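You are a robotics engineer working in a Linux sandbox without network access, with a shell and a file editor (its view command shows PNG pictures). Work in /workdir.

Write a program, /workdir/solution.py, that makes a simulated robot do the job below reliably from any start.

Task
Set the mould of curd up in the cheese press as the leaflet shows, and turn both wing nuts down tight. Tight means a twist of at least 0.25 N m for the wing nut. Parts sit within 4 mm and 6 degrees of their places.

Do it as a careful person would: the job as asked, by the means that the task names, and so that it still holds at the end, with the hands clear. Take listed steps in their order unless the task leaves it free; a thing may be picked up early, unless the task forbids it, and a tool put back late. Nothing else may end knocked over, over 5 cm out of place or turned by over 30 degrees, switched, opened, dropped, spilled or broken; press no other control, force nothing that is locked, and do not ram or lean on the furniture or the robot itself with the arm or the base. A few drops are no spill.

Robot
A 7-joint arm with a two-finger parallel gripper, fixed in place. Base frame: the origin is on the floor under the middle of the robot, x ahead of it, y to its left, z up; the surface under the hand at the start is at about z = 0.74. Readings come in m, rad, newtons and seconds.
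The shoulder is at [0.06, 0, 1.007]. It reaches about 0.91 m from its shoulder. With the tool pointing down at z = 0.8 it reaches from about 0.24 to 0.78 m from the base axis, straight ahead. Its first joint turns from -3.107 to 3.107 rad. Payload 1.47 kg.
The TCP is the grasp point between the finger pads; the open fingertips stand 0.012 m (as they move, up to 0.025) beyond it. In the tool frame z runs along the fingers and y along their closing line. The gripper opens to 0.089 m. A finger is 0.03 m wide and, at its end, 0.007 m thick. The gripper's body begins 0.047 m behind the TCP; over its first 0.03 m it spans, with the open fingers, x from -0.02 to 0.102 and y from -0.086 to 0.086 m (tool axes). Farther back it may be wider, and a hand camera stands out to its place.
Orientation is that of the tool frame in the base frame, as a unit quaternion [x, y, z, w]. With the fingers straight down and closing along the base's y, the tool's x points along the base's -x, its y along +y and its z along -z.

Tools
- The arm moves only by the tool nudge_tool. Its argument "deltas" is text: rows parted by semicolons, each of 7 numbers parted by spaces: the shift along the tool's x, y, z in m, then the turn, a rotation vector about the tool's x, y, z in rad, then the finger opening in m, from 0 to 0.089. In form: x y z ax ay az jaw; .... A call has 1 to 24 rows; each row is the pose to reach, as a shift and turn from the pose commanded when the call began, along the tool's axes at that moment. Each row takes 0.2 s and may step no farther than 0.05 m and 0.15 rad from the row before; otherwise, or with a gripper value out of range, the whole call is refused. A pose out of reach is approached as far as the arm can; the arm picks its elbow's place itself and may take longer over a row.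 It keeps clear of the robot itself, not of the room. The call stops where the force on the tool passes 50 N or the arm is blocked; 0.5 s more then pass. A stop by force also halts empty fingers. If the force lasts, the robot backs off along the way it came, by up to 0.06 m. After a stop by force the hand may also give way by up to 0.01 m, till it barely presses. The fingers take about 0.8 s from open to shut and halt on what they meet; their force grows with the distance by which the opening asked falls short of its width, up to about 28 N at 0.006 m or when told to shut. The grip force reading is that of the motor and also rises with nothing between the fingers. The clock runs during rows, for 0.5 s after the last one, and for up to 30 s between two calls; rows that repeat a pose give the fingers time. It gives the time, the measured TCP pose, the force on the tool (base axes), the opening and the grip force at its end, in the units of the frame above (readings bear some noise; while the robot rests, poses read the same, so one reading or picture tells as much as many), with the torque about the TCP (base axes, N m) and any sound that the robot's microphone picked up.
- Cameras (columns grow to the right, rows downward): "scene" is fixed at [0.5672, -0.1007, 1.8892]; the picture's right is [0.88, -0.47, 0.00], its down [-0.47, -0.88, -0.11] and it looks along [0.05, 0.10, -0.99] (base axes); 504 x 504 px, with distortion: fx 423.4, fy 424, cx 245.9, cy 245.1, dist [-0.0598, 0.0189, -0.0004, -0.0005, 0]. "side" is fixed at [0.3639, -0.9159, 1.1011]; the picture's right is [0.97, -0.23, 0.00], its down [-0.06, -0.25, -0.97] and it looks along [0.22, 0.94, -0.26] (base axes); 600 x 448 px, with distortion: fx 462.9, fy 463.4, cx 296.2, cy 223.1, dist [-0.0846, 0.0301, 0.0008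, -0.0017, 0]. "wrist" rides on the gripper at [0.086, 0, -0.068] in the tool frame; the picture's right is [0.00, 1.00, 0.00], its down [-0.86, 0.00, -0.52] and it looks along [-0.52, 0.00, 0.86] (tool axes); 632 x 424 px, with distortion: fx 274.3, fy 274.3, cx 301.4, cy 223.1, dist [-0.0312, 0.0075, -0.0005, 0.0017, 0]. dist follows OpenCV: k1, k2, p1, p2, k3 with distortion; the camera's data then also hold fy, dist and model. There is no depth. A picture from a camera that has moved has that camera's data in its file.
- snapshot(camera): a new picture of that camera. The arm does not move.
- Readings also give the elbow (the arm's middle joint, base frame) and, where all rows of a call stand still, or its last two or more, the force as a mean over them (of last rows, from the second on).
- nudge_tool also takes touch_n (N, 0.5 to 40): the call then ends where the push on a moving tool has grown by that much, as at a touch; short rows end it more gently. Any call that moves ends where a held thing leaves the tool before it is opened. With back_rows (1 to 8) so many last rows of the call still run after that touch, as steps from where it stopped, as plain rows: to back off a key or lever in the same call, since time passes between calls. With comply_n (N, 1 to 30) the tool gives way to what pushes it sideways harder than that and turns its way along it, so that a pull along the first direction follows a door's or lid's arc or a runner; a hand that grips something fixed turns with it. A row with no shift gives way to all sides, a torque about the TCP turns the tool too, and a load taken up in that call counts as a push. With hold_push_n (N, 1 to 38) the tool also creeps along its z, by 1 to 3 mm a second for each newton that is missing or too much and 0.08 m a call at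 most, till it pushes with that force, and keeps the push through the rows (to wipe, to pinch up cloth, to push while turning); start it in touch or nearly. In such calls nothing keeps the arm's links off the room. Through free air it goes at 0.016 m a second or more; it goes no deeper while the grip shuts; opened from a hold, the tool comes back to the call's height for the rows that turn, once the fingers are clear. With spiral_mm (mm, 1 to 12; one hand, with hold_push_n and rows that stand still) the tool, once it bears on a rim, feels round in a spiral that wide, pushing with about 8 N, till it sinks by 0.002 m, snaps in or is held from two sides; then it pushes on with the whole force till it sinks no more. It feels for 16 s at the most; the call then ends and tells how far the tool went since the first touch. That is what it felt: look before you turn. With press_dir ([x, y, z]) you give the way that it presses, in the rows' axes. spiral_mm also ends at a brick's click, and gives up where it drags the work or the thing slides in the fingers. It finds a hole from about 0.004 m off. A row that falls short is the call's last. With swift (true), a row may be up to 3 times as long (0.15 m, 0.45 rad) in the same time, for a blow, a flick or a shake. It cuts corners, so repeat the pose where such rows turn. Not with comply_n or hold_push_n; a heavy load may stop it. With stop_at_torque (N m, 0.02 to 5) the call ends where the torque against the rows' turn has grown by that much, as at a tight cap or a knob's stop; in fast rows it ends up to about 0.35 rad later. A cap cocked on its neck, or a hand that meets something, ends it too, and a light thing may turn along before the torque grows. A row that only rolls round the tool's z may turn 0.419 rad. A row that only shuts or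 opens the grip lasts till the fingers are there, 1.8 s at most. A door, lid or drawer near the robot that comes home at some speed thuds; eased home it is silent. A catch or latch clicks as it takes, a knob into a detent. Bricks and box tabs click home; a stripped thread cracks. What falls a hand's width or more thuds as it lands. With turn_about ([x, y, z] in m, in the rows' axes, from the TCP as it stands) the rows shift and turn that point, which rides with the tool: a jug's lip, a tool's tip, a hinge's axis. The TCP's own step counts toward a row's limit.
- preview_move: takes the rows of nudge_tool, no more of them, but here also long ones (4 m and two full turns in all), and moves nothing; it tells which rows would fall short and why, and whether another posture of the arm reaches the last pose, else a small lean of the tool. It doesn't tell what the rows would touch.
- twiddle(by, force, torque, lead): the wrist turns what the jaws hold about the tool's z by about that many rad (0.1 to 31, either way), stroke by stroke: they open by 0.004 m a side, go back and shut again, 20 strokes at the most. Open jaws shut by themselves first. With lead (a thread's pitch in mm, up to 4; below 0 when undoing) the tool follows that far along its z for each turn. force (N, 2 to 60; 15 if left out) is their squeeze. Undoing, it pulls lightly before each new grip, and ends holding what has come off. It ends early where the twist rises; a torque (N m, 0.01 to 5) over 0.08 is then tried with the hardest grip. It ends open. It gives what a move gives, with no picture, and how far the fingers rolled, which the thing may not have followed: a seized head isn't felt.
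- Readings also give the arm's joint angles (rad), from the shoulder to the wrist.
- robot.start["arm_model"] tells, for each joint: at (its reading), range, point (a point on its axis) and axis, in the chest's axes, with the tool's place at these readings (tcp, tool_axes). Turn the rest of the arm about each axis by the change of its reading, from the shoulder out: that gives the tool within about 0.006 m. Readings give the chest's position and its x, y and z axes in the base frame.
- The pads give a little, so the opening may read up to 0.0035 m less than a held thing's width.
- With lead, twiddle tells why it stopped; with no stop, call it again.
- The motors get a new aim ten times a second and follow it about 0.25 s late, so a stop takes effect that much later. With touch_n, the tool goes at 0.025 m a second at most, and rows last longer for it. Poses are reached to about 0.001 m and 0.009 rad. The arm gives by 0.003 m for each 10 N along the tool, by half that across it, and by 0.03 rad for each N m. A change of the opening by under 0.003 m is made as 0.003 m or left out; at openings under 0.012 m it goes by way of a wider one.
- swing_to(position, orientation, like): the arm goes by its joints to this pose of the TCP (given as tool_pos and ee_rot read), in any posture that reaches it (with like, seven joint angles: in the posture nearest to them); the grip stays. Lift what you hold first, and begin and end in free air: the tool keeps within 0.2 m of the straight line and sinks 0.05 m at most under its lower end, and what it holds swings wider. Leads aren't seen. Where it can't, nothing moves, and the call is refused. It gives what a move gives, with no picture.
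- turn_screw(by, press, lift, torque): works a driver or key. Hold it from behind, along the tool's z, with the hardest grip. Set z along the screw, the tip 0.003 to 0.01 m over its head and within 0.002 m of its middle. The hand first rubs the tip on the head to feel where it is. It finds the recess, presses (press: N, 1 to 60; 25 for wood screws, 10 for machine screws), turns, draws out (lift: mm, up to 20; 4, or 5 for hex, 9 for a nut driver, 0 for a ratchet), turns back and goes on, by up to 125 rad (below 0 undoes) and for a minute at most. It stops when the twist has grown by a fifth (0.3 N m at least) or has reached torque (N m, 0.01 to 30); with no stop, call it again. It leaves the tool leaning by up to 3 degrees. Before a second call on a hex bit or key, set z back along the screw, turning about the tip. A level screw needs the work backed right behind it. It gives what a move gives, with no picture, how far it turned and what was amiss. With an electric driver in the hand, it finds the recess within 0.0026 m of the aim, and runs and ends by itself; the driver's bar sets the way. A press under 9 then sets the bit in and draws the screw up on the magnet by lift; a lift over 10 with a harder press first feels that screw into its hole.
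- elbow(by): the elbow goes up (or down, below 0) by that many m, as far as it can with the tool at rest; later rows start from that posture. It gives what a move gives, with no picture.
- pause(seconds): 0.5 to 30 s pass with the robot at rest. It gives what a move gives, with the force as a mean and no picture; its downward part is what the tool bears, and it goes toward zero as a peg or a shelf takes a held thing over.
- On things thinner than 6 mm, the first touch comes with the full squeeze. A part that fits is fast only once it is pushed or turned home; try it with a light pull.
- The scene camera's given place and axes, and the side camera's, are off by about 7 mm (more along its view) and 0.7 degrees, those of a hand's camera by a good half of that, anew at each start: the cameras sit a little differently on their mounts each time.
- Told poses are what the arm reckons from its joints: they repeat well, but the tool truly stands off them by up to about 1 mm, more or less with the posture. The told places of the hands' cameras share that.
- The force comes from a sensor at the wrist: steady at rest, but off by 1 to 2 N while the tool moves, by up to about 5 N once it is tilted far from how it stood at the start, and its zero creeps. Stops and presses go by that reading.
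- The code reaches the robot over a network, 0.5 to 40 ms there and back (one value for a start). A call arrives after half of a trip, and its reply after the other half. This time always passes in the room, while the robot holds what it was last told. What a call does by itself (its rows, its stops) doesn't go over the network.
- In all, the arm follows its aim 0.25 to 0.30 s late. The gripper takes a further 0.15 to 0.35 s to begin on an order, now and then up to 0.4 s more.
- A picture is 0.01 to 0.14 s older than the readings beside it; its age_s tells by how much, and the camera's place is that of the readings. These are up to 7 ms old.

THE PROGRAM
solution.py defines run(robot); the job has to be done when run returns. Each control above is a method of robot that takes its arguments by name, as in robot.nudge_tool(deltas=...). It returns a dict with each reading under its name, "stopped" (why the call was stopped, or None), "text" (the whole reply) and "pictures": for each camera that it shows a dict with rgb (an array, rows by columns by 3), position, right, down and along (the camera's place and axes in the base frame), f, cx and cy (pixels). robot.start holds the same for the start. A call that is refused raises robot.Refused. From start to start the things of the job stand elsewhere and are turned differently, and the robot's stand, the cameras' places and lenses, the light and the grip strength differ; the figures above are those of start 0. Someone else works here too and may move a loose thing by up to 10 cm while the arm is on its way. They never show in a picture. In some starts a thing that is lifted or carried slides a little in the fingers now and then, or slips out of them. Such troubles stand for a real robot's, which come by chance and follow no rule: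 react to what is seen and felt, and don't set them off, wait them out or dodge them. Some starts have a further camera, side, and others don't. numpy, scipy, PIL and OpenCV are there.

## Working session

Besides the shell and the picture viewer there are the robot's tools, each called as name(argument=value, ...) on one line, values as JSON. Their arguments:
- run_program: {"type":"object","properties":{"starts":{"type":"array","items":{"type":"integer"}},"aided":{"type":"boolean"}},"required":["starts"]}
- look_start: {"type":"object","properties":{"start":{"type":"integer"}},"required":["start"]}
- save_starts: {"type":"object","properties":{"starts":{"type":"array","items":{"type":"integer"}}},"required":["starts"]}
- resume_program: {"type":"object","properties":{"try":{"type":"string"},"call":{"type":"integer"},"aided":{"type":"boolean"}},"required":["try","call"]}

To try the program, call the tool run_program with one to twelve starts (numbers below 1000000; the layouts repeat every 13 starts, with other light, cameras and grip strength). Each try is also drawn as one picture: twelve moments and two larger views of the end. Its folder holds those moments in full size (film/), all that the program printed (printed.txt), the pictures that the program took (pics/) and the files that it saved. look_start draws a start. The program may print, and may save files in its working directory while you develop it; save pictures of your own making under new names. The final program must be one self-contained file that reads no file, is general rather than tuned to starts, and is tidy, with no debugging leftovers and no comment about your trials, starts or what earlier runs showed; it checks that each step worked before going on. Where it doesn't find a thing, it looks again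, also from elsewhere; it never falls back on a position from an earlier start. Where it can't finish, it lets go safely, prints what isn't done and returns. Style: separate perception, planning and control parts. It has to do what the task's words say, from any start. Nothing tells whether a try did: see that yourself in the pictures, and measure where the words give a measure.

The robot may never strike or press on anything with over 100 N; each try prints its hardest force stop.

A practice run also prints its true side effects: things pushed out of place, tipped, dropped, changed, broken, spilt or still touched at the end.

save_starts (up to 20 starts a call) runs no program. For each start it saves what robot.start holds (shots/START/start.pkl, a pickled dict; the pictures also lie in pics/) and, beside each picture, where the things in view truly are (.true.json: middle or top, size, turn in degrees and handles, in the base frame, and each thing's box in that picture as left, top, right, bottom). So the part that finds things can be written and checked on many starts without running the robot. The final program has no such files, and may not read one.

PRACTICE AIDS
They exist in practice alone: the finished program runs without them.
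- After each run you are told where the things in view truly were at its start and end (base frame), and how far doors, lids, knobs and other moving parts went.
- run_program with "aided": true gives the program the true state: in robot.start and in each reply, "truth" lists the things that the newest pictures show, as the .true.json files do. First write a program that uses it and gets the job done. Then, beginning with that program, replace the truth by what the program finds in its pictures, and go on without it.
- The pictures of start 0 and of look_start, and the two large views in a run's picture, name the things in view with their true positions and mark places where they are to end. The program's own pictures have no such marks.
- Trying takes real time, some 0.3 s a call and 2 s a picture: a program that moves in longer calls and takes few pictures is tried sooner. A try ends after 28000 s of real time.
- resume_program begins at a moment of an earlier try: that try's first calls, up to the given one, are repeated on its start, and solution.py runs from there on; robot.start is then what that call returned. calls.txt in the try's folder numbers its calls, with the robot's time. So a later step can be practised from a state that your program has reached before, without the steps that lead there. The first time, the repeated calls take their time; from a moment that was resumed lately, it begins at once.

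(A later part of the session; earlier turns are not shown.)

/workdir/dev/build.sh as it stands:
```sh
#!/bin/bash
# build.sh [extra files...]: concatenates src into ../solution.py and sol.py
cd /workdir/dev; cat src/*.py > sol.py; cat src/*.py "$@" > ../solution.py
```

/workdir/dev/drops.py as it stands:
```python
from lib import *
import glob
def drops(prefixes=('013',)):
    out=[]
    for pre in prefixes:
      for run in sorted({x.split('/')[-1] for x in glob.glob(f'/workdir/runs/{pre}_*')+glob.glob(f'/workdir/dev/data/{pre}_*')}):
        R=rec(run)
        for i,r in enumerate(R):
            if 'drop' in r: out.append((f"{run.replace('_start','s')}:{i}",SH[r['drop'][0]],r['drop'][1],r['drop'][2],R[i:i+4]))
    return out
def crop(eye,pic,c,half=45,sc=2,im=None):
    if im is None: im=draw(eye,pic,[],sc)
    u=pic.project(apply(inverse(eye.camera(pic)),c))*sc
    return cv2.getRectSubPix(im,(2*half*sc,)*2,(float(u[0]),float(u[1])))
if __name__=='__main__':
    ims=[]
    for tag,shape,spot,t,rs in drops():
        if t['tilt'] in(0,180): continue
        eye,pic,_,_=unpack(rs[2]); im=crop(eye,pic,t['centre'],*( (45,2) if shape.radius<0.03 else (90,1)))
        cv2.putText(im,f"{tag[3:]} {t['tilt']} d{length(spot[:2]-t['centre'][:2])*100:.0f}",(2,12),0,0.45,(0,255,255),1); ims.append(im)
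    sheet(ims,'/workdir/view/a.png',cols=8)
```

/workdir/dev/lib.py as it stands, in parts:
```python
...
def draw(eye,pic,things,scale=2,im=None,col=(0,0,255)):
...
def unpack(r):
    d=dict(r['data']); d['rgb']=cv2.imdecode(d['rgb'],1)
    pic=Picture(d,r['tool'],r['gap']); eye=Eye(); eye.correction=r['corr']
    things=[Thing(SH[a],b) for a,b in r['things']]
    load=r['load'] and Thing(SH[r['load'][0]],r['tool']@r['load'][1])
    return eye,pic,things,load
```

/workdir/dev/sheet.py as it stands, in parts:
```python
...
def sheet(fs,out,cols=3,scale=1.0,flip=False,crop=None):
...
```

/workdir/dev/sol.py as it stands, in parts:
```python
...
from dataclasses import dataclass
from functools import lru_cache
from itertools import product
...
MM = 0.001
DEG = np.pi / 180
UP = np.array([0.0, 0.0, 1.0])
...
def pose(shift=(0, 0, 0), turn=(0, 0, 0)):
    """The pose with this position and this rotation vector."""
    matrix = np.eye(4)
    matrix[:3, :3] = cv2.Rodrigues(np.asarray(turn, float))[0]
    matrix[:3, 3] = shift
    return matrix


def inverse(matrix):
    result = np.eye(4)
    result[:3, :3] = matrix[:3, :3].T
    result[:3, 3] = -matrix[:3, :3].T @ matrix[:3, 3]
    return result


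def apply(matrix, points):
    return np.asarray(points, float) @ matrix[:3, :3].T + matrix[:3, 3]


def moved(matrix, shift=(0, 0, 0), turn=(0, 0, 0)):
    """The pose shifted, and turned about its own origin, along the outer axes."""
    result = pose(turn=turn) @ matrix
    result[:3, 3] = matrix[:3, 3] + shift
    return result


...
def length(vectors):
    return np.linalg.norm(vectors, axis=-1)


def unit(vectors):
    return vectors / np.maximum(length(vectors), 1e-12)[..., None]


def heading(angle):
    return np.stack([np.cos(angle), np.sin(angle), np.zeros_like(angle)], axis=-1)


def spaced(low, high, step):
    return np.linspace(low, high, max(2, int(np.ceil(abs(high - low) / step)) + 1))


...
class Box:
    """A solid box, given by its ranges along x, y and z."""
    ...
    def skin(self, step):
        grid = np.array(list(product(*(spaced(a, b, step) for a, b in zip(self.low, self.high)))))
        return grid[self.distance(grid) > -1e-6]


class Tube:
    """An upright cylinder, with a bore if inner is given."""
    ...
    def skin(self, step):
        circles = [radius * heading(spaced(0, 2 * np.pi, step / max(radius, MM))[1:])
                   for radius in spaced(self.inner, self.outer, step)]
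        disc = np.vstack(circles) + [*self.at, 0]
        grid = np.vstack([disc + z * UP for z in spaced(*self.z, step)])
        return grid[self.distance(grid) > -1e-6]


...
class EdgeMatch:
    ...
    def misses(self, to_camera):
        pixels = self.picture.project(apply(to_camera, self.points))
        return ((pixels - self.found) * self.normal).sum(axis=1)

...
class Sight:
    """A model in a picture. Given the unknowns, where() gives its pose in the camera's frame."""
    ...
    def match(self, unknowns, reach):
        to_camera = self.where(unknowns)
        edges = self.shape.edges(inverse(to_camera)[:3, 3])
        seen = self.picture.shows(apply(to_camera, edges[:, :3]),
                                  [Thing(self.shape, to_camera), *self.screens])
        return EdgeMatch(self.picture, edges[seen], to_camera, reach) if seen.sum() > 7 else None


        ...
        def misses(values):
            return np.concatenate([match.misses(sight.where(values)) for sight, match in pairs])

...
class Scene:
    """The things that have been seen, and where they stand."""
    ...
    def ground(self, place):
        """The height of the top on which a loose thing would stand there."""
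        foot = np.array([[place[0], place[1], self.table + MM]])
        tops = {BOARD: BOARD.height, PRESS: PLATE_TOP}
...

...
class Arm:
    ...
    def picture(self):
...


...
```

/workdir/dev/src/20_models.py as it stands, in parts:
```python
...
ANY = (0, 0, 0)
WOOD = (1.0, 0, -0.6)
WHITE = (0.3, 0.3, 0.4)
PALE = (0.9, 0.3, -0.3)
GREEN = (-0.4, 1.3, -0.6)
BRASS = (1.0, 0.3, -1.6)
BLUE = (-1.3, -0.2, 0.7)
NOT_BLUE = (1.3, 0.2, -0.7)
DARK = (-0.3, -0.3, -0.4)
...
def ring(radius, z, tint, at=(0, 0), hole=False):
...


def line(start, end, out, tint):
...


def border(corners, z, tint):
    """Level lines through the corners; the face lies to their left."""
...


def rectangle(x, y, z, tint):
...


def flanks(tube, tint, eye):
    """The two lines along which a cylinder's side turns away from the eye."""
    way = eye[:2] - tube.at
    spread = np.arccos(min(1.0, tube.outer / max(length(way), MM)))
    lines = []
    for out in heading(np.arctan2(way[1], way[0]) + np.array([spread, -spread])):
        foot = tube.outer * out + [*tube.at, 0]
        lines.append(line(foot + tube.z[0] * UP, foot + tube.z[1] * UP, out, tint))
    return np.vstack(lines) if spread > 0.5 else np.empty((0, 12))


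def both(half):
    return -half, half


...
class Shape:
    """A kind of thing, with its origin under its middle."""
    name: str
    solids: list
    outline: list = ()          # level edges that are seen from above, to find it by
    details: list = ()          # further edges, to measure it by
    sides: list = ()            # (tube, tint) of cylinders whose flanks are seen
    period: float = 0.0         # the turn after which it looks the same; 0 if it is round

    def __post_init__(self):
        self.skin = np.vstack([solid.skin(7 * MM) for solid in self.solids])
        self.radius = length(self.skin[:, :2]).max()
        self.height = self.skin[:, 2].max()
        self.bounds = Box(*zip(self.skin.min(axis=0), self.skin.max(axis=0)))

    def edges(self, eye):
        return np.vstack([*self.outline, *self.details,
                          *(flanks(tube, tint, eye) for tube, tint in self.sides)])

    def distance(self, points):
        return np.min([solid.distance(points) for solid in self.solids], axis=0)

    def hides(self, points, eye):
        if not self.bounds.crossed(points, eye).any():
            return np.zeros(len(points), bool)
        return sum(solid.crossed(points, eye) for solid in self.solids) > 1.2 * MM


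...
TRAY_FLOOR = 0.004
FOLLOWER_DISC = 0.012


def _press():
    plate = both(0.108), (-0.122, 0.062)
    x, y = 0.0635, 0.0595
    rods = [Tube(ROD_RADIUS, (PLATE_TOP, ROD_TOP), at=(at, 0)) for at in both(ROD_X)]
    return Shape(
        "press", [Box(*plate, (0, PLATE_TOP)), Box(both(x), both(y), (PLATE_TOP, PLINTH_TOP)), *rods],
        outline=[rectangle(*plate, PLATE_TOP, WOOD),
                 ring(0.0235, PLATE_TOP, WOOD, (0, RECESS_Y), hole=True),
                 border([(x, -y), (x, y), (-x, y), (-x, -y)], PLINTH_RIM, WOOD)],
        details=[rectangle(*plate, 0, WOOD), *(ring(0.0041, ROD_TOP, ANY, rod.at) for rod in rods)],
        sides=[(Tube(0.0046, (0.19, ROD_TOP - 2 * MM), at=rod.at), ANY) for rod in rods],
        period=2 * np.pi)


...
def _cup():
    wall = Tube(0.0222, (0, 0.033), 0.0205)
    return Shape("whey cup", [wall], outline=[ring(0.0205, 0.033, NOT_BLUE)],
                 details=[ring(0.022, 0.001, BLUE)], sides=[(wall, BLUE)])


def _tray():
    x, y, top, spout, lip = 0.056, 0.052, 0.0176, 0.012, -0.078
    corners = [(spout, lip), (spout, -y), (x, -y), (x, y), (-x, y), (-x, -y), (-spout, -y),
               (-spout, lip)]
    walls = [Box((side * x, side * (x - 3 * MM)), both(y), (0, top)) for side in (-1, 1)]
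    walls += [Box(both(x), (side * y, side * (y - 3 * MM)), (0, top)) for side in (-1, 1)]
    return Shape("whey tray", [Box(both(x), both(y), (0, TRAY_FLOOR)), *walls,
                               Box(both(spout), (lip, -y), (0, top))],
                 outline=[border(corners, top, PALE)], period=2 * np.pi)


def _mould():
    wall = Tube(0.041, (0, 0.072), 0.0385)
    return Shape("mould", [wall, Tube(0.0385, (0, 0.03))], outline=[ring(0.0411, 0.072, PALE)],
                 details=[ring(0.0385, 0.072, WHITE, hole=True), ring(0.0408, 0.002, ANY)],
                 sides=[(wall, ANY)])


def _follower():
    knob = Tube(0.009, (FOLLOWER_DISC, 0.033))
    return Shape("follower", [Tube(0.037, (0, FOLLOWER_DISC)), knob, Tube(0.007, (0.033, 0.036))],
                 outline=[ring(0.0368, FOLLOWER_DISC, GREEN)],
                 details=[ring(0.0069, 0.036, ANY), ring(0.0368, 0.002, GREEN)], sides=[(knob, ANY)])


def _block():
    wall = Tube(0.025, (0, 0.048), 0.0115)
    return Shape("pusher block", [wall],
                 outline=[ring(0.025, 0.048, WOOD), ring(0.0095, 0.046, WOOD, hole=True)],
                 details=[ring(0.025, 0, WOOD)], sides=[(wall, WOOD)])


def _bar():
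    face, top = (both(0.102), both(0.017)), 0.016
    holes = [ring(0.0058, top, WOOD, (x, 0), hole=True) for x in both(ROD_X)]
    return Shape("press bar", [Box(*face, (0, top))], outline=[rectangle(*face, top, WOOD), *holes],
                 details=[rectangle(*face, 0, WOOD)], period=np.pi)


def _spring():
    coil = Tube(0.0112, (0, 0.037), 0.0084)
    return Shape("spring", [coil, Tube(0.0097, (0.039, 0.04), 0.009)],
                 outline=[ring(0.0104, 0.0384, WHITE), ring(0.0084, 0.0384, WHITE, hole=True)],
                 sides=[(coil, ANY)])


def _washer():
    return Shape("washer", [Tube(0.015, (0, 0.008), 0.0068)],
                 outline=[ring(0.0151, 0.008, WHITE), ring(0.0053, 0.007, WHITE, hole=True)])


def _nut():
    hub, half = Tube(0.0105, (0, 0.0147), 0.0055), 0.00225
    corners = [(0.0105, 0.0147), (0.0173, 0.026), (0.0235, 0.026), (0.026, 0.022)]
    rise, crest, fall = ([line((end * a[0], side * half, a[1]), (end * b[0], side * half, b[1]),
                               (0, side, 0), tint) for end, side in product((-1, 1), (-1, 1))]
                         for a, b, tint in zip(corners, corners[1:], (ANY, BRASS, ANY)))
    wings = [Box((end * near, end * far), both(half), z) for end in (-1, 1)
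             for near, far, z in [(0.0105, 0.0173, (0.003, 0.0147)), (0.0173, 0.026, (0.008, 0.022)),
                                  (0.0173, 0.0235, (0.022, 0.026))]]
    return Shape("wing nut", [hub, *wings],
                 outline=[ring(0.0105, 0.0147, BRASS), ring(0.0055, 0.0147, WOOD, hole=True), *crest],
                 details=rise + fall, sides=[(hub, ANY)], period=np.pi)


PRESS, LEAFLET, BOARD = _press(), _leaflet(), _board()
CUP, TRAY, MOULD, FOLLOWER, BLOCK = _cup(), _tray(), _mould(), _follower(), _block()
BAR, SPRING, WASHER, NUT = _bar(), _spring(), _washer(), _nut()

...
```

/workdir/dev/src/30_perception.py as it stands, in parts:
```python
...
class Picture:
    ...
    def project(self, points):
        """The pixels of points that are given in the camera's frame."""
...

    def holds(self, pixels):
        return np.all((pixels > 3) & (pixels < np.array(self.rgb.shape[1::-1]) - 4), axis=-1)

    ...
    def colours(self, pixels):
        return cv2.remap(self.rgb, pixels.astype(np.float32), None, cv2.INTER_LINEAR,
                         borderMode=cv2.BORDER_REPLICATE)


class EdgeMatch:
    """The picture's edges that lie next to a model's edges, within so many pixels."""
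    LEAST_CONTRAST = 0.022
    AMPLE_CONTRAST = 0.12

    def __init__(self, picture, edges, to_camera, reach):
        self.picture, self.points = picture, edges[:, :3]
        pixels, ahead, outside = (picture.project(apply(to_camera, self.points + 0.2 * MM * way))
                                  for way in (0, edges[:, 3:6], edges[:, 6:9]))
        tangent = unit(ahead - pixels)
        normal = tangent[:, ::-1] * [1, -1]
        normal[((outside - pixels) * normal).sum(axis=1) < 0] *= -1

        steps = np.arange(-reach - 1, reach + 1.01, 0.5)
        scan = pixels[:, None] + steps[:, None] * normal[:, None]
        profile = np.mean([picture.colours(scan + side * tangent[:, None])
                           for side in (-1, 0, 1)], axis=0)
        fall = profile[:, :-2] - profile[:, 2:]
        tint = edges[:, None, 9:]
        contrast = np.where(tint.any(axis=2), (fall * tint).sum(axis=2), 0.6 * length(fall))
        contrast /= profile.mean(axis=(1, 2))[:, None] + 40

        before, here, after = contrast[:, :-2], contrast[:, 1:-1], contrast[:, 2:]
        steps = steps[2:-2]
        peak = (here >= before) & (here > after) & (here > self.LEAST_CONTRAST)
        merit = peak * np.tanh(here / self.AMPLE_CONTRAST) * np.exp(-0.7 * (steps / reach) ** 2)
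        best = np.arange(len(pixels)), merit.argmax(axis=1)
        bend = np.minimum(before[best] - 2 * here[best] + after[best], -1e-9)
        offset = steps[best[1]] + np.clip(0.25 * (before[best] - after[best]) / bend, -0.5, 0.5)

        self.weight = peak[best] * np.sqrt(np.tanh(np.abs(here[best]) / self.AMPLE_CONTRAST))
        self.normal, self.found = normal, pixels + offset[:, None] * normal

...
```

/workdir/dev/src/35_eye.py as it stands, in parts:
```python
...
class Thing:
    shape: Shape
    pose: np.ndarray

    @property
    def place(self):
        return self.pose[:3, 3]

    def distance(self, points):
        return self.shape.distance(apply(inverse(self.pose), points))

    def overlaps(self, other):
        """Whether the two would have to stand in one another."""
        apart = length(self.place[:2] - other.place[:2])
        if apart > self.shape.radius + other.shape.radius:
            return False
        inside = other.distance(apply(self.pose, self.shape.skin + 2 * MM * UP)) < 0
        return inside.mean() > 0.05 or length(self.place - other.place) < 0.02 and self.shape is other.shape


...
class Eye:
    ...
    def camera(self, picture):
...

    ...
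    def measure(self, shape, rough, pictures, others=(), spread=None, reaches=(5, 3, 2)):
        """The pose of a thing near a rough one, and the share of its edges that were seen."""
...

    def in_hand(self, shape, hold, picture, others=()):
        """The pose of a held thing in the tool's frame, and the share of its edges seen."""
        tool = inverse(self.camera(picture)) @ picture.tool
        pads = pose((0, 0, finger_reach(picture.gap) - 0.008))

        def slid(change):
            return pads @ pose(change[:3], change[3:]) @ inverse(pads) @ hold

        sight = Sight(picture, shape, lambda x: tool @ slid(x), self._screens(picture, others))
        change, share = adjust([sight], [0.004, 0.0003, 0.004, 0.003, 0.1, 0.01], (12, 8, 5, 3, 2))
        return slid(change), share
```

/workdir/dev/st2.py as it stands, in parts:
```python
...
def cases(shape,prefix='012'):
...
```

View /workdir/view/a.png

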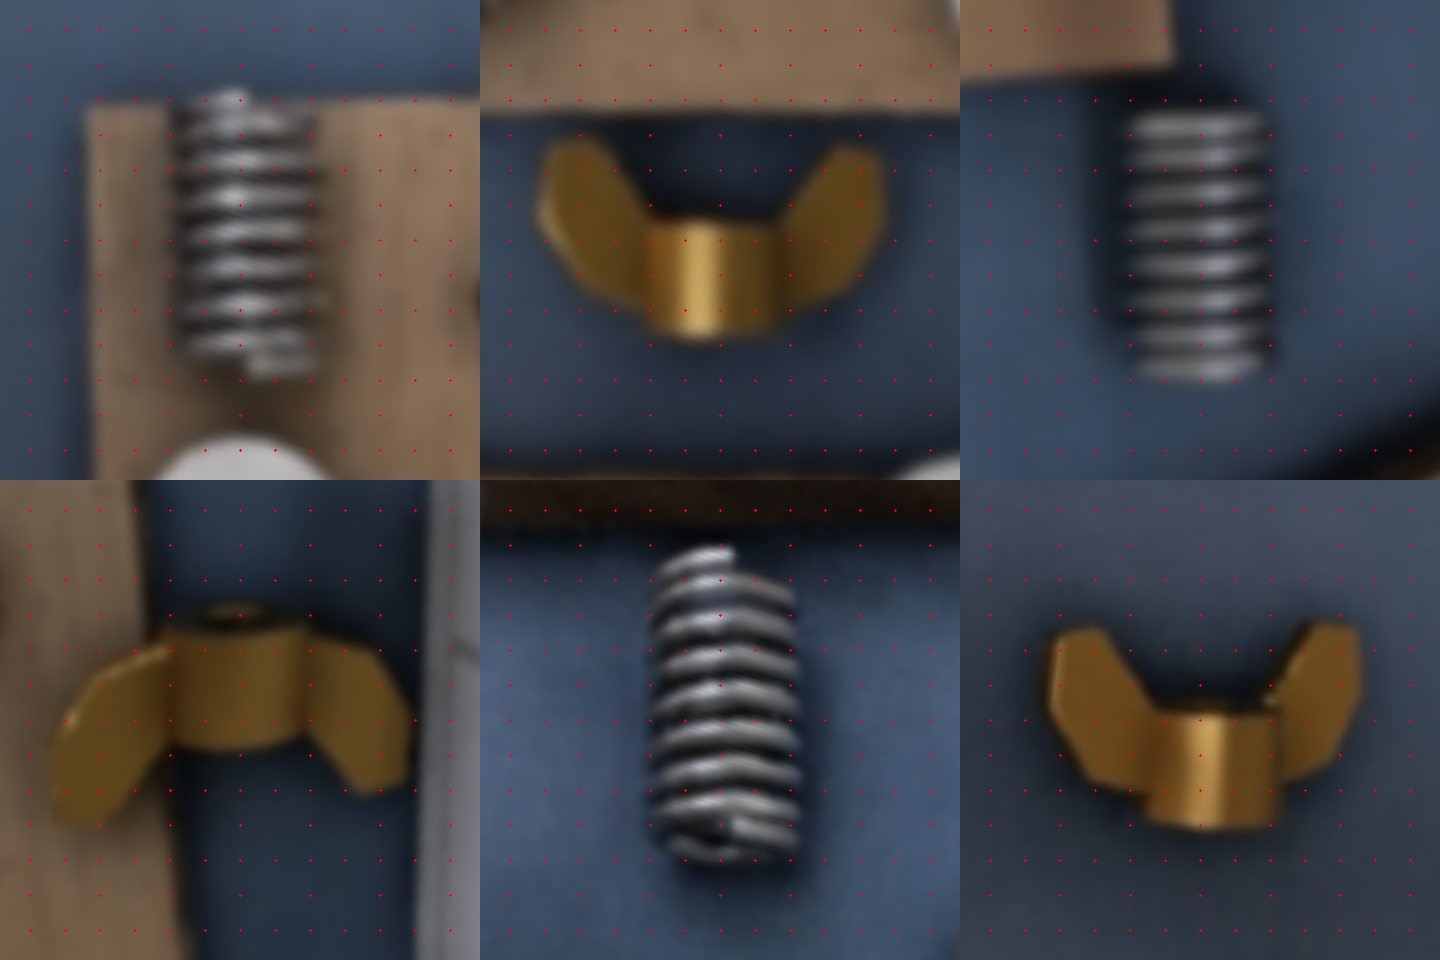

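```bash
cd /workdir/dev && python3 - <<'EOF'
import re
p='src/20_models.py'; s=open(p).read()
s=s.replace('''def flanks(tube, tint, eye):''','''def coil(radius, heights, wire, tint):
    """The upper and lower edge of a wire that passes through the heights, one turn apart."""
    turns = spaced(0, len(heights) - 1, 0.06)
    out = heading(2 * np.pi * turns)
    middle = radius * out + np.outer(np.interp(turns, range(len(heights)), heights), UP)
    along = unit(np.gradient(middle, axis=0))
    return np.vstack([np.hstack([middle + side * wire / 2, along, np.tile([*side, *tint], (len(turns), 1))])
                      for side in (UP, -UP)])


def flanks(tube, tint, eye):''')
s=s.replace('''    period: float = 0.0         # the turn after which it looks the same; 0 if it is round
''','''    period: float = 0.0         # the turn after which it looks the same; 0 if it is round
    rests: list = ()            # its tilts about x and y, in degrees, when it has fallen
''')
s=s.replace('''        self.bounds = Box(*zip(self.skin.min(axis=0), self.skin.max(axis=0)))
''','''        self.bounds = Box(*zip(self.skin.min(axis=0), self.skin.max(axis=0)))
        self.middle = self.height / 2 * UP
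''')
s=s.replace('''                 details=[ring(0.022, 0.001, BLUE)], sides=[(wall, BLUE)])''','''                 details=[ring(0.022, 0.001, ANY)], sides=[(wall, ANY)], rests=[(30, 0), (90, 0)])''')
s=s.replace('''Shape("whey cup", [wall], outline''','''Shape("whey cup", [wall, Tube(0.0205, (0, 0.002))], outline''')
s=s.replace('''outline=[border(corners, top, PALE)], period=2 * np.pi)''','''outline=[border(corners, top, PALE)], period=2 * np.pi,
                 rests=[(15, 0), (-15, 0), (0, 15), (0, -15)])''')
s=s.replace('''    return Shape("mould", [wall, Tube(0.0385, (0, 0.03))], outline=[ring(0.0411, 0.072, PALE)],
                 details=[ring(0.0385, 0.072, WHITE, hole=True), ring(0.0408, 0.002, ANY)],
                 sides=[(wall, ANY)])''','''    return Shape("mould", [wall, Tube(0.0385, (0, CURD_TOP - MM))], outline=[ring(0.0411, 0.072, PALE)],
                 details=[ring(0.0379, CURD_TOP, ANY), ring(0.0408, 0.002, ANY)],
                 sides=[(wall, ANY)], rests=[(18, 0), (90, 0)])''')
s=s.replace('FOLLOWER_DISC = 0.012\n','CURD_TOP = 0.042\nFOLLOWER_DISC = 0.012\n')
s=s.replace('''sides=[(knob, ANY)])''','''sides=[(knob, ANY)],
                 rests=[(20, 0), (50, 0), (140, 0)])''')
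s=s.replace('''sides=[(wall, WOOD)])''','''sides=[(wall, WOOD)], rests=[(25, 0), (90, 0)])''')
s=s.replace('''details=[rectangle(*face, 0, WOOD)], period=np.pi)''','''details=[rectangle(*face, 0, WOOD)], period=np.pi, rests=[(0, 10), (90, 0)])''')
s=s.replace('''    coil = Tube(0.0112, (0, 0.037), 0.0084)
    return Shape("spring", [coil, Tube''','''    wall = Tube(0.0112, (0, 0.037), 0.0084)
    return Shape("spring", [wall, Tube''').replace('''                 sides=[(coil, ANY)])
''','''                 sides=[(wall, ANY)])


def _fallen_spring():
    heights = [0.0017, *np.linspace(0.0051, 0.0349, 7), 0.0383]
    return Shape("spring", [Tube(0.0112, (0, 0.04))], details=[coil(0.0105, heights, 0.0025, WHITE)],
                 sides=[(Tube(0.0103, (0.002, 0.038)), ANY)], rests=[(50, 0), (90, 0)])
''')
s=s.replace('''                 outline=[ring(0.0151, 0.008, WHITE), ring(0.0053, 0.007, WHITE, hole=True)])''','''                 outline=[ring(0.0151, 0.008, WHITE), ring(0.0053, 0.007, WHITE, hole=True)],
                 details=[ring(0.015, 0, ANY)], rests=[(20, 0), (55, 0)])''')
a=s.index('def _nut():'); b=s.index('PRESS, LEAFLET, BOARD =')
s=s[:a]+'''def _nuts():
    """The wing nut as it is seen standing, and as it is seen from the side."""
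    hub, half = Tube(0.0105, (0, 0.0147), 0.0055), 0.00225
    solids = [hub] + [Box((end * near, end * far), both(half), z) for end in (-1, 1) for near, far, z in
                      [(0.0105, 0.0173, (0.005, 0.0147)), (0.0173, 0.0235, (0.012, 0.026)),
                       (0.0235, 0.026, (0.016, 0.022))]]

    def wing_edges(first, second, tint, across=False):
        lines = []
        for end, side in product((-1, 1), (-1, 1)):
            out = (end * (first[1] - second[1]), 0, second[0] - first[0]) if across else (0, side, 0)
            lines.append(line((end * first[0], side * half, first[1]),
                              (end * second[0], side * half, second[1]), unit(np.array(out)), tint))
        return np.vstack(lines)

    corners = [(0.0105, 0.0147), (0.0173, 0.026), (0.0235, 0.026), (0.026, 0.022)]
    rise, crest, fall = map(wing_edges, corners, corners[1:], (ANY, BRASS, ANY))
    standing = Shape("wing nut", solids,
                     outline=[ring(0.0105, 0.0147, BRASS), ring(0.0055, 0.0147, WOOD, hole=True), crest],
                     details=[rise, fall], sides=[(hub, ANY)], period=np.pi)
    corners = [(0.0105, 0.0155), (0.018, 0.027), (0.025, 0.0255), (0.026, 0.017), (0.02, 0.006), (0.0105, 0.0035)]
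    wings = [wing_edges(first, second, BRASS, across=True) for first, second in zip(corners, corners[1:])]
    fallen = Shape("wing nut", solids, details=[*wings, *(ring(0.0105, z, ANY) for z in hub.z)],
                   period=np.pi, rests=[(35, 0), (90, 0), (125, 0)])
    return standing, fallen


'''+s[b:]
s=s.replace('BAR, SPRING, WASHER, NUT = _bar(), _spring(), _washer(), _nut()','BAR, SPRING, WASHER, (NUT, FALLEN_NUT) = _bar(), _spring(), _washer(), _nuts()\nFALLEN = {SPRING: _fallen_spring(), NUT: FALLEN_NUT}    # things that look quite different then')
s=s.replace('BLUE = (-1.3, -0.2, 0.7)\nNOT','NOT')
open(p,'w').write(s)

p='src/30_perception.py'; s=open(p).read()
s=s.replace('''        pixels, ahead, outside = (picture.project(apply(to_camera, self.points + 0.2 * MM * way))
                                  for way in (0, edges[:, 3:6], edges[:, 6:9]))
        tangent = unit(ahead - pixels)
        normal = tangent[:, ::-1] * [1, -1]
        normal[((outside - pixels) * normal).sum(axis=1) < 0] *= -1
''','''        pixels, tangent, normal = picture.trace(edges, to_camera)
''')
s=s.replace('''    def holds(self, pixels):''','''    def trace(self, edges, to_camera):
        """The pixels of a model's edges, and their tangents and outward normals in the picture."""
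        pixels, ahead, outside = (self.project(apply(to_camera, edges[:, :3] + 0.2 * MM * way))
                                  for way in (0, edges[:, 3:6], edges[:, 6:9]))
        tangent = unit(ahead - pixels)
        normal = tangent[:, ::-1] * [1, -1]
        normal[((outside - pixels) * normal).sum(axis=1) < 0] *= -1
        return pixels, tangent, normal

    def holds(self, pixels):''')
s=s.replace('''                         borderMode=cv2.BORDER_REPLICATE)
''','''                         borderMode=cv2.BORDER_REPLICATE)

    def grain(self, blur):
        """The way in which the colour changes at each pixel, as a vector at twice its angle."""
        along_y, along_x = np.gradient(self.rgb, axis=(0, 1))
        change = along_x + 1j * along_y
        light = cv2.GaussianBlur(self.rgb.mean(axis=2), (0, 0), 2) + 40
        doubled = (change ** 2).sum(axis=2) / ((np.abs(change) ** 2).sum(axis=2) + (0.06 * light) ** 2)
        return cv2.GaussianBlur(np.float32(np.dstack([doubled.real, doubled.imag])), (0, 0), blur)
''')
open(p,'w').write(s)

p='src/35_eye.py'; s=open(p).read()
s=s.replace('''    def distance(self, points):
        return self.shape.distance''','''    @property
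    def middle(self):
        return apply(self.pose, self.shape.middle)

    def distance(self, points):
        return self.shape.distance''')
s=s.replace('''    def in_hand(self''','''    def propose_fallen(self, shape, picture, spots, spacing):
        """Rough poses of a thing that has fallen near one of the spots of a grid, best first."""
        back, cell = inverse(self.camera(picture)), max(2.5 * MM, shape.radius / 20)
        grain = picture.grain(0.5 * cell / MM)
        span = spaced(-spacing / 2, spacing / 2, cell)
        offsets = np.array(list(product(span, span, [0])))
        found = []
        for tilts, spot in product(shape.rests, spots):
            rest = pose(turn=np.array([*tilts, 0]) * DEG) @ pose(-shape.middle)
            middles = spot + offsets - apply(rest, shape.skin)[:, 2].min() * UP
            centre = picture.project(apply(back, middles.mean(axis=0)))
            if not picture.holds(centre):
                continue
            shifts, tries = picture.project(apply(back, middles)) - centre, []
            for yaw in np.arange(0, 2 * np.pi, 2.2 * cell / max(shape.radius, 0.02)):
                to_camera = back @ pose(middles.mean(axis=0), yaw * UP) @ rest
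                eye = inverse(to_camera)[:3, 3]
                edges = shape.edges(eye)[::2]
                pixels, _, normal = picture.trace(edges[~shape.hides(edges[:, :3], eye)], to_camera)
                wanted = (normal @ [1, 1j]) ** 2
                seen = cv2.remap(grain, np.float32(shifts[:, None] + pixels), None, cv2.INTER_LINEAR)
                scores = (seen[..., 0] @ wanted.real + seen[..., 1] @ wanted.imag) / len(pixels)
                tries.append((scores.max(), pose(middles[scores.argmax()], yaw * UP) @ rest))
            found += sorted(tries, key=lambda pair: -pair[0])[:3]
        return sorted(found, key=lambda pair: -pair[0])

    def in_hand(self''')
open(p,'w').write(s)
EOF
./build.sh dbg.py; cat > f1.py <<'EOF'
from drops import *
ims=[]
for tag,shape,spot,t,rs in drops():
    if t['tilt'] in(0,180) or t['centre'][2]<0.5: continue
    if len(sys.argv)>1 and not any(k in shape.name for k in sys.argv[1:]): continue
    eye,pic,things,_=unpack(rs[0]); sc=Scene(eye,rs[0]['table']); sc.press=things[0]; sc.loose=things[1:]
    sh=FALLEN.get(shape,shape); g=np.arange(-2,3)*0.08
    spots=[np.array([spot[0]+a,spot[1]+b,sc.ground((spot[0]+a,spot[1]+b))]) for a in g for b in g]
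    t0=time.time(); F=eye.propose_fallen(sh,pic,spots,0.08); t1=time.time()
    mid=(sh.bounds.low+sh.bounds.high)/2
    d=np.array([length((apply(P,mid)-t['centre'])[:2]) for s,P in F]); ok=np.flatnonzero(d<0.014); bad=np.flatnonzero(d>0.03)
    print(tag,shape.name,t['tilt'],'rank',ok[:3],'score',round(F[ok[0]][0],2) if len(ok) else None,'d',(d[ok[:1]]*1e3).round(),'bad',round(F[bad[0]][0],2),f'{t1-t0:.1f}s')
EOF
python3 f1.py
```

```text
Traceback (most recent call last):
  File "/workdir/dev/f1.py", line 9, in <module>
    t0=time.time(); F=eye.propose_fallen(sh,pic,spots,0.08); t1=time.time()
                      ~~~~~~~~~~~~~~~~~~^^^^^^^^^^^^^^^^^^^
  File "/workdir/dev/sol.py", line 744, in propose_fallen
    seen = cv2.remap(grain, np.float32(shifts[:, None] + pixels), None, cv2.INTER_LINEAR)
cv2.error: OpenCV(4.12.0) /io/opencv/modules/imgproc/src/imgwarp.cpp:1703: error: (-215:Assertion failed) !_map1.empty() in function 'remap'
```

```bash
cd /workdir/dev && python3 - <<'EOF'
p='src/20_models.py'; s=open(p).read()
s=s.replace('''details=[ring(0.0069, 0.036, ANY), ring(0.0368, 0.002, GREEN)], sides''','''details=[ring(0.0069, 0.036, ANY), ring(0.0368, 0.002, GREEN)], sides''')
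s=s.replace('''Shape("follower", [Tube(0.037, (0, FOLLOWER_DISC)), knob, Tube(0.007, (0.033, 0.036))],''','''Shape("follower", [Tube(0.035, (0, 0.002)), disc, knob, Tube(0.007, (0.033, 0.036))],''')
s=s.replace('''    knob = Tube(0.009, (FOLLOWER_DISC, 0.033))''','''    disc, knob = Tube(0.037, (0.002, FOLLOWER_DISC)), Tube(0.009, (FOLLOWER_DISC, 0.033))''')
open(p,'w').write(s)
p='src/35_eye.py'; s=open(p).read()
s=s.replace('''                wanted = (normal @''','''                if len(pixels) < 12:
                    continue
                wanted = (normal @''')
open(p,'w').write(s)
EOF
./build.sh dbg.py; python3 f1.py
```

```text
013s2:19 follower 20 rank [0 1 2] score 0.47 d [1.] bad 0.32 4.6s
013s2:33 spring 90 rank [1 4 5] score 0.65 d [10.] bad 0.45 0.9s
013s2:40 spring 90 rank [3 6 8] score 0.51 d [7.] bad 0.64 0.9s
013s2:55 wing nut 90 rank [0 1 2] score 0.49 d [1.] bad 0.33 2.8s
013s2:69 mould 19 rank [0 1 7] score 0.56 d [1.] bad 0.32 3.8s
013s3:15 pusher block 90 rank [] score None d [] bad 0.38 2.0s
013s3:34 spring 90 rank [0 1 5] score 0.52 d [12.] bad 0.48 0.9s
013s3:58 wing nut 90 rank [161 167] score 0.16 d [6.] bad 0.37 2.8s
013s3:72 mould 14 rank [0 1 2] score 0.57 d [6.] bad 0.36 3.9s
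013s5:10 whey cup 89 rank [ 0  1 38] score 0.52 d [4.] bad 0.42 1.4s
013s5:31 press bar 11 rank [ 7  9 14] score 0.28 d [9.] bad 0.35 1.7s
013s5:38 spring 90 rank [ 2 12 13] score 0.45 d [3.] bad 0.5 0.9s
013s5:45 spring 90 rank [0 1 2] score 0.62 d [2.] bad 0.55 1.0s
013s5:66 wing nut 124 rank [0 1 2] score 0.47 d [1.] bad 0.34 3.0s
013s5:73 mould 15 rank [0 1 2] score 0.57 d [8.] bad 0.3 3.9s
013s6:24 follower 17 rank [0 1 2] score 0.48 d [0.] bad 0.3 4.8s
013s6:36 spring 50 rank [0 1 2] score 0.58 d [2.] bad 0.46 0.9s
013s6:43 spring 90 rank [0 1 4] score 0.61 d [5.] bad 0.58 0.9s
013s6:68 whey tray 9 rank [0 1 2] score 0.58 d [2.] bad 0.51 4.4s
013s7:19 follower 20 rank [0 1 2] score 0.46 d [1.] bad 0.31 4.3s
013s7:29 spring 90 rank [ 4  8 13] score 0.5 d [11.] bad 0.55 1.0s
013s7:36 spring 90 rank [0 1 2] score 0.58 d [10.] bad 0.5 1.0s
013s7:62 whey tray 15 rank [0 2 3] score 0.53 d [2.] bad 0.39 4.3s
013s8:24 follower 26 rank [0 1 2] score 0.46 d [3.] bad 0.35 4.4s
013s8:31 press bar 15 rank [ 1 12 23] score 0.38 d [7.] bad 0.35 1.7s
013s8:38 spring 90 rank [0 1 2] score 0.62 d [2.] bad 0.44 0.9s
013s8:45 spring 109 rank [0] score 0.64 d [7.] bad 0.6 0.9s
013s8:66 wing nut 90 rank [0 1 2] score 0.38 d [2.] bad 0.34 2.8s
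013s8:73 whey tray 8 rank [0 1 2] score 0.55 d [6.] bad 0.44 4.5s
```

```bash
cd /workdir/dev && python3 - <<'EOF'
p='src/35_eye.py'; s=open(p).read()
s=s.replace('''    def in_hand(self''','''    def measure_fallen(self, shape, rough, pictures, others, restarts):
        """Like measure, but in all six ways, and from so many more starts around the best pose."""
        free, chance = [0.01, 0.01, 0.008, 0.2, 0.2, 0.2], np.random.default_rng(0)
        best = self.measure(shape, rough, pictures, others, free, (6, 4, 3, 2))
        for _ in range(restarts):
            spin = chance.normal(0, 0.15 if shape.period else 2)
            jolt = pose(shape.middle + chance.normal(0, [0.002, 0.002, 0.004]), [*chance.normal(0, 0.08, 2), spin])
            depth = chance.normal(0, 0.015) * (best[0] - self.camera(pictures[0]))[:3, 3]
            start = moved(best[0] @ jolt @ pose(-shape.middle), depth)
            best = max(best, self.measure(shape, start, pictures, others, free, (6, 4, 3, 2)),
                       key=lambda pair: pair[1])
        return best

    def in_hand(self''')
open(p,'w').write(s)
EOF
./build.sh dbg.py; cat > f2.py <<'EOF'
from drops import *
ims=[]
for tag,shape,spot,t,rs in drops():
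    if t['tilt'] in(0,180) or t['centre'][2]<0.5 or tag[3:] in ('s3:15',): continue
    if len(sys.argv)>1 and not any(k in shape.name for k in sys.argv[1:]): continue
    if tag[3:]=='s3:58': rs=rs[1:]; spot=np.array(t['centre'])+0.03
    eye,pic,things,_=unpack(rs[0]); sc=Scene(eye,rs[0]['table']); sc.press=things[0]; sc.loose=things[1:]
    pics=[unpack(r)[1] for r in rs]
    sh=FALLEN.get(shape,shape); g=np.arange(-2,3)*0.08
    spots=[np.array([spot[0]+a,spot[1]+b,sc.ground((spot[0]+a,spot[1]+b))]) for a in g for b in g]
    t0=time.time(); F=eye.propose_fallen(sh,pic,spots,0.08)
    F=sorted([eye.measure_fallen(sh,P,[pic],things,3) for s,P in F[:20]],key=lambda x:-x[1]); t1=time.time()
    mid=(sh.bounds.low+sh.bounds.high)/2
    d=np.array([length((apply(P,mid)-t['centre'])[:2]) for P,s in F]); ok=np.flatnonzero(d<0.014); bad=np.flatnonzero(d>0.03)
    P,s=eye.measure_fallen(sh,F[0][0],pics,things,25); t2=time.time()
    print(tag[3:],shape.name[-6:],t['tilt'],'rank',ok[:1],round(F[ok[0]][1],2) if len(ok) else None,'bad',round(F[bad[0]][1],2) if len(bad) else None,f'{t1-t0:.0f}s | {s:.2f}',((apply(P,mid)-t['centre'])*1e3).round(),f'tilt {np.arccos(P[2,2])/DEG:.0f} {t2-t1:.0f}s')
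    im=draw(eye,pics[1],[Thing(sh,P)],2 if sh.radius<0.03 else 1); ims.append(crop(eye,pics[1],t['centre'],*((45,2) if sh.radius<0.03 else (90,1)),im))
sheet(ims,'/workdir/view/a.png',cols=8)
EOF
python3 f2.py
```

```text
s2:19 llower 20 rank [0] 0.82 bad 0.29 5s | 0.93 [  7.   3. -21.] tilt 160 1s
s2:33 spring 90 rank [0] 0.98 bad 0.25 1s | 0.97 [ 1.  1. -1.] tilt 88 1s
s2:40 spring 90 rank [0] 0.96 bad 0.74 2s | 0.91 [0. 0. 1.] tilt 90 1s
s2:55 ng nut 90 rank [1] 0.84 bad 0.88 4s | 0.79 [ 30.  47. -20.] tilt 67 1s
s2:69 mould 19 rank [0] 0.94 bad 0.57 5s | 0.94 [-0.  0.  0.] tilt 20 1s
s3:34 spring 90 rank [0] 1.0 bad 0.29 1s | 0.99 [-0.  1. -1.] tilt 92 1s
s3:58 ng nut 90 rank [0] 0.77 bad 0.36 3s | 0.60 [-1.  1. -2.] tilt 91 1s
s3:72 mould 14 rank [1] 0.59 bad 0.66 5s | 0.27 [-17.  62. -15.] tilt 93 1s
s5:10 ey cup 89 rank [0] 0.98 bad 0.76 2s | 0.66 [ 1. -1.  1.] tilt 90 1s
s5:31 ss bar 11 rank [0] 1.0 bad 0.9 2s | 0.96 [ 0. -0. -0.] tilt 11 1s
s5:38 spring 90 rank [0] 0.99 bad 0.35 1s | 0.96 [ 2. -1. -0.] tilt 90 1s
s5:45 spring 90 rank [0] 1.0 bad 0.98 2s | 0.91 [ 1. -2. -0.] tilt 91 1s
s5:66 ng nut 124 rank [0] 0.85 bad 0.59 4s | 0.69 [ 1. -1. -1.] tilt 124 1s
s5:73 mould 15 rank [1] 0.62 bad 0.63 5s | 0.47 [103. -77.  15.] tilt 90 1s
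s6:24 llower 17 rank [0] 0.9 bad 0.65 6s | 0.97 [  7.   1. -21.] tilt 163 1s
s6:36 spring 50 rank [0] 0.95 bad 0.35 2s | 0.86 [-0.  2. -0.] tilt 50 1s
s6:43 spring 90 rank [0] 1.0 bad 0.95 2s | 0.95 [-0.  0. -1.] tilt 89 1s
s6:68 y tray 9 rank [0] 1.0 bad 0.76 5s | 0.95 [-0. -0. -1.] tilt 9 1s
s7:19 llower 20 rank [0] 0.86 bad 0.33 5s | 0.95 [  8.  -1. -20.] tilt 160 1s
s7:29 spring 90 rank [0] 0.76 bad 0.47 1s | 0.77 [2. 7. 0.] tilt 91 1s
s7:36 spring 90 rank [2] 0.94 bad 0.98 1s | 0.98 [-78. -18.   0.] tilt 90 1s
s7:62 y tray 15 rank [0] 1.0 bad 0.72 5s | 0.94 [ 0. -0.  0.] tilt 16 1s
s8:24 llower 26 rank [0] 0.93 bad 0.53 5s | 0.96 [ 10.  -2. -20.] tilt 154 1s
s8:31 ss bar 15 rank [1] 0.83 bad 0.87 2s | 0.89 [   2. -219.  -16.] tilt 0 1s
s8:38 spring 90 rank [0] 1.0 bad 0.35 1s | 0.95 [ 0. -1.  0.] tilt 90 1s
s8:45 spring 109 rank [5] 0.68 bad 1.0 1s | 0.98 [-27.  21.  -7.] tilt 88 1s
s8:66 ng nut 90 rank [2] 0.7 bad 0.82 3s | 0.71 [ 63. -24.  -3.] tilt 87 1s
s8:73 y tray 8 rank [0] 1.0 bad 0.74 6s | 0.96 [ 1. -0. -1.] tilt 8 1s
```

```bash
cd /workdir/dev && python3 - <<'EOF'
import re
p='src/20_models.py'; s=open(p).read()
s=s.replace('''def both(half):''','''def plate_rim(corners, half, tint, eye):
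    """The silhouette of an upright plate with these (x, z) corners, given clockwise."""
    points, lines = np.array([[x, 0, z] for x, z in corners]), []
    for start, end in zip(points, points[1:]):
        out = np.cross(unit(end - start), (0, 1, 0))
        face = np.array([0, -half, 0]) * np.sign(eye[1] * (out @ (eye - start)))
        lines.append(line(start + face, end + face, out, tint))
    return np.vstack(lines)


def both(half):''')
s=s.replace('''    sides: list = ()            # (tube, tint) of cylinders whose flanks are seen''','''    sides: list = ()            # functions that give the edges which depend on the eye's place''')
s=s.replace('''        return np.vstack([*self.outline, *self.details,
                          *(flanks(tube, tint, eye) for tube, tint in self.sides)])''','''        return np.vstack([*self.outline, *self.details, *(side(eye) for side in self.sides)])''')
s=re.sub(r'sides=\[\((wall|knob|hub), (\w+)\)\]',r'sides=[partial(flanks, \1, \2)]',s)
s=s.replace('sides=[(Tube(0.0046','sides=[partial(flanks, Tube(0.0046').replace('sides=[(Tube(0.0103','sides=[partial(flanks, Tube(0.0103')
a=s.index('def _nuts():'); b=s.index('PRESS, LEAFLET, BOARD =')
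s=s[:a]+'''def _nut():
    hub, half = Tube(0.0105, (0, 0.0147), 0.0055), WING_HALF
    corners = [(0.0105, 0.0147), (0.0173, 0.026), (0.0235, 0.026), (0.026, 0.022)]
    rise, crest, fall = ([line((end * a[0], side * half, a[1]), (end * b[0], side * half, b[1]),
                               (0, side, 0), tint) for end, side in product((-1, 1), (-1, 1))]
                         for a, b, tint in zip(corners, corners[1:], (ANY, BRASS, ANY)))
    wings = [Box((end * near, end * far), both(half), z) for end in (-1, 1)
             for near, far, z in [(0.0105, 0.0173, (0.006, 0.0147)), (0.0173, 0.0235, (0.013, 0.025)),
                                  (0.0235, 0.025, (0.016, 0.022))]]
    return Shape("wing nut", [hub, *wings],
                 outline=[ring(0.0105, 0.0147, BRASS), ring(0.0055, 0.0147, WOOD, hole=True), *crest],
                 details=rise + fall, sides=[partial(flanks, hub, ANY)], period=np.pi)


def _fallen_nut(wing=((0.0105, 0.0155), (0.018, 0.027), (0.025, 0.0255), (0.026, 0.017), (0.02, 0.006), (0.0105, 0.0035)), hub=(0, 0.0147)):
    wings = wing, [(-x, z) for x, z in reversed(wing)]
    return Shape("wing nut", NUT.solids, details=[ring(0.0105, z, ANY) for z in hub],
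                 sides=[partial(plate_rim, corners, WING_HALF, BRASS) for corners in wings],
                 period=np.pi, rests=[(35, 0), (90, 0), (125, 0)])


'''+s[b:]
s=s.replace('BAR, SPRING, WASHER, (NUT, FALLEN_NUT) = _bar(), _spring(), _washer(), _nuts()','BAR, SPRING, WASHER, NUT = _bar(), _spring(), _washer(), _nut()').replace('NUT: FALLEN_NUT}','NUT: _fallen_nut()}')
s=s.replace('FOLLOWER_DISC = 0.012\n','FOLLOWER_DISC = 0.012\nWING_HALF = 0.00225\n')
open(p,'w').write(s)
p='src/10_geometry.py'; s=open(p).read()
s=s.replace('import lru_cache','import lru_cache, partial'); open(p,'w').write(s)
EOF
./build.sh dbg.py; cat > f3.py <<'EOF'
from drops import *
from scipy.optimize import least_squares
sh=FALLEN[NUT]; cases=[]
for tag,shape,spot,t,rs in drops():
    if t['tilt'] in(0,180) or shape is not NUT: continue
    eye,pic,things,_=unpack(rs[1]); pics=[unpack(r)[1] for r in rs[1:]]; c=np.array(t['centre'])
    F=eye.propose_fallen(sh,pic,[c-0.011*UP],0.03)
    P,s=max([eye.measure_fallen(sh,P,pics,things,10) for _,P in F[:4]],key=lambda x:x[1]); print(tag,s); cases.append([eye,pics,things,P,c])
x=np.array([10.5,15.5,18,27,25,25.5,26,17,20,6,10.5,3.5,0,14.7])
def mk(x): return sol._fallen_nut([tuple(v) for v in x[:12].reshape(6,2)*MM],x[12:]*MM)
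def score(x):
    sh=mk(x); tot=[]
    for eye,pics,things,P,c in cases:
        for pic in pics:
            tc=inverse(eye.camera(pic))@P; m=Sight(pic,sh,lambda _:tc).match(None,3)
            if m: tot.append(np.mean((m.weight>0)*np.exp(-0.5*m.misses(tc)**2)))
    return np.mean(tot)
for it in range(5):
    for k in (1,2,3,4,5,6,7,8,9,11,13):
        best=max([(score(x+d*np.eye(14)[k]),d) for d in (0,-.6,-.3,.3,.6)]); x[k]+=best[1]
    sh=mk(x); ss=[]
    for cs in cases: cs[3],s=cs[0].measure_fallen(sh,cs[3],cs[1],cs[2],2); ss.append(s)
    print(x,np.array(ss),score(x))
print([(round(np.arccos(c[3][2,2])/DEG),round(np.arcsin(c[3][2,0])/DEG),(apply(c[3],(0,0,.0135))-c[4])*1e3) for c in cases])
sheet([crop(e,p,c,40,3,draw(e,p,[Thing(sh,P)],3)) for e,ps,th,P,c in cases for p in ps],'/workdir/view/a.png',cols=6)
EOF
python3 f3.py
```

```text
013s2:55 0.8369565217391305
013s3:58 0.6606498194945848
013s5:66 0.7728937728937729
013s8:66 0.8989169675090253
[10.5 16.1 18.3 26.7 24.7 25.8 26.  16.7 20.   6.  10.5  2.9  0.  15. ] [0.85 0.71 0.75 0.91] 0.7922290884529252
[10.5 16.7 18.3 26.4 24.7 25.8 25.7 16.7 20.   6.  10.5  2.9  0.  15. ] [0.87 0.72 0.78 0.91] 0.791999634994545
[10.5 17.3 18.3 26.4 24.7 25.8 25.7 16.4 19.7  6.  10.5  2.9  0.  15. ] [0.87 0.71 0.77 0.92] 0.7960545987963998
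[10.5 17.3 18.3 26.4 24.7 25.8 25.7 16.1 19.7  6.  10.5  2.9  0.  15. ] [0.87 0.72 0.76 0.92] 0.796274361613595
[10.5 17.3 18.3 26.4 24.7 26.1 25.7 16.1 19.7  6.  10.5  2.9  0.  15. ] [0.87 0.71 0.77 0.92] 0.7962653641233176
[(90, 18, array([ 0.28,  0.65, -0.22])), (89, -16, array([-0.72,  0.28, -1.52])), (123, 2, array([ 0.08, -1.02, -0.44])), (90, 19, array([-0.01, -1.05, -0.85]))]
```

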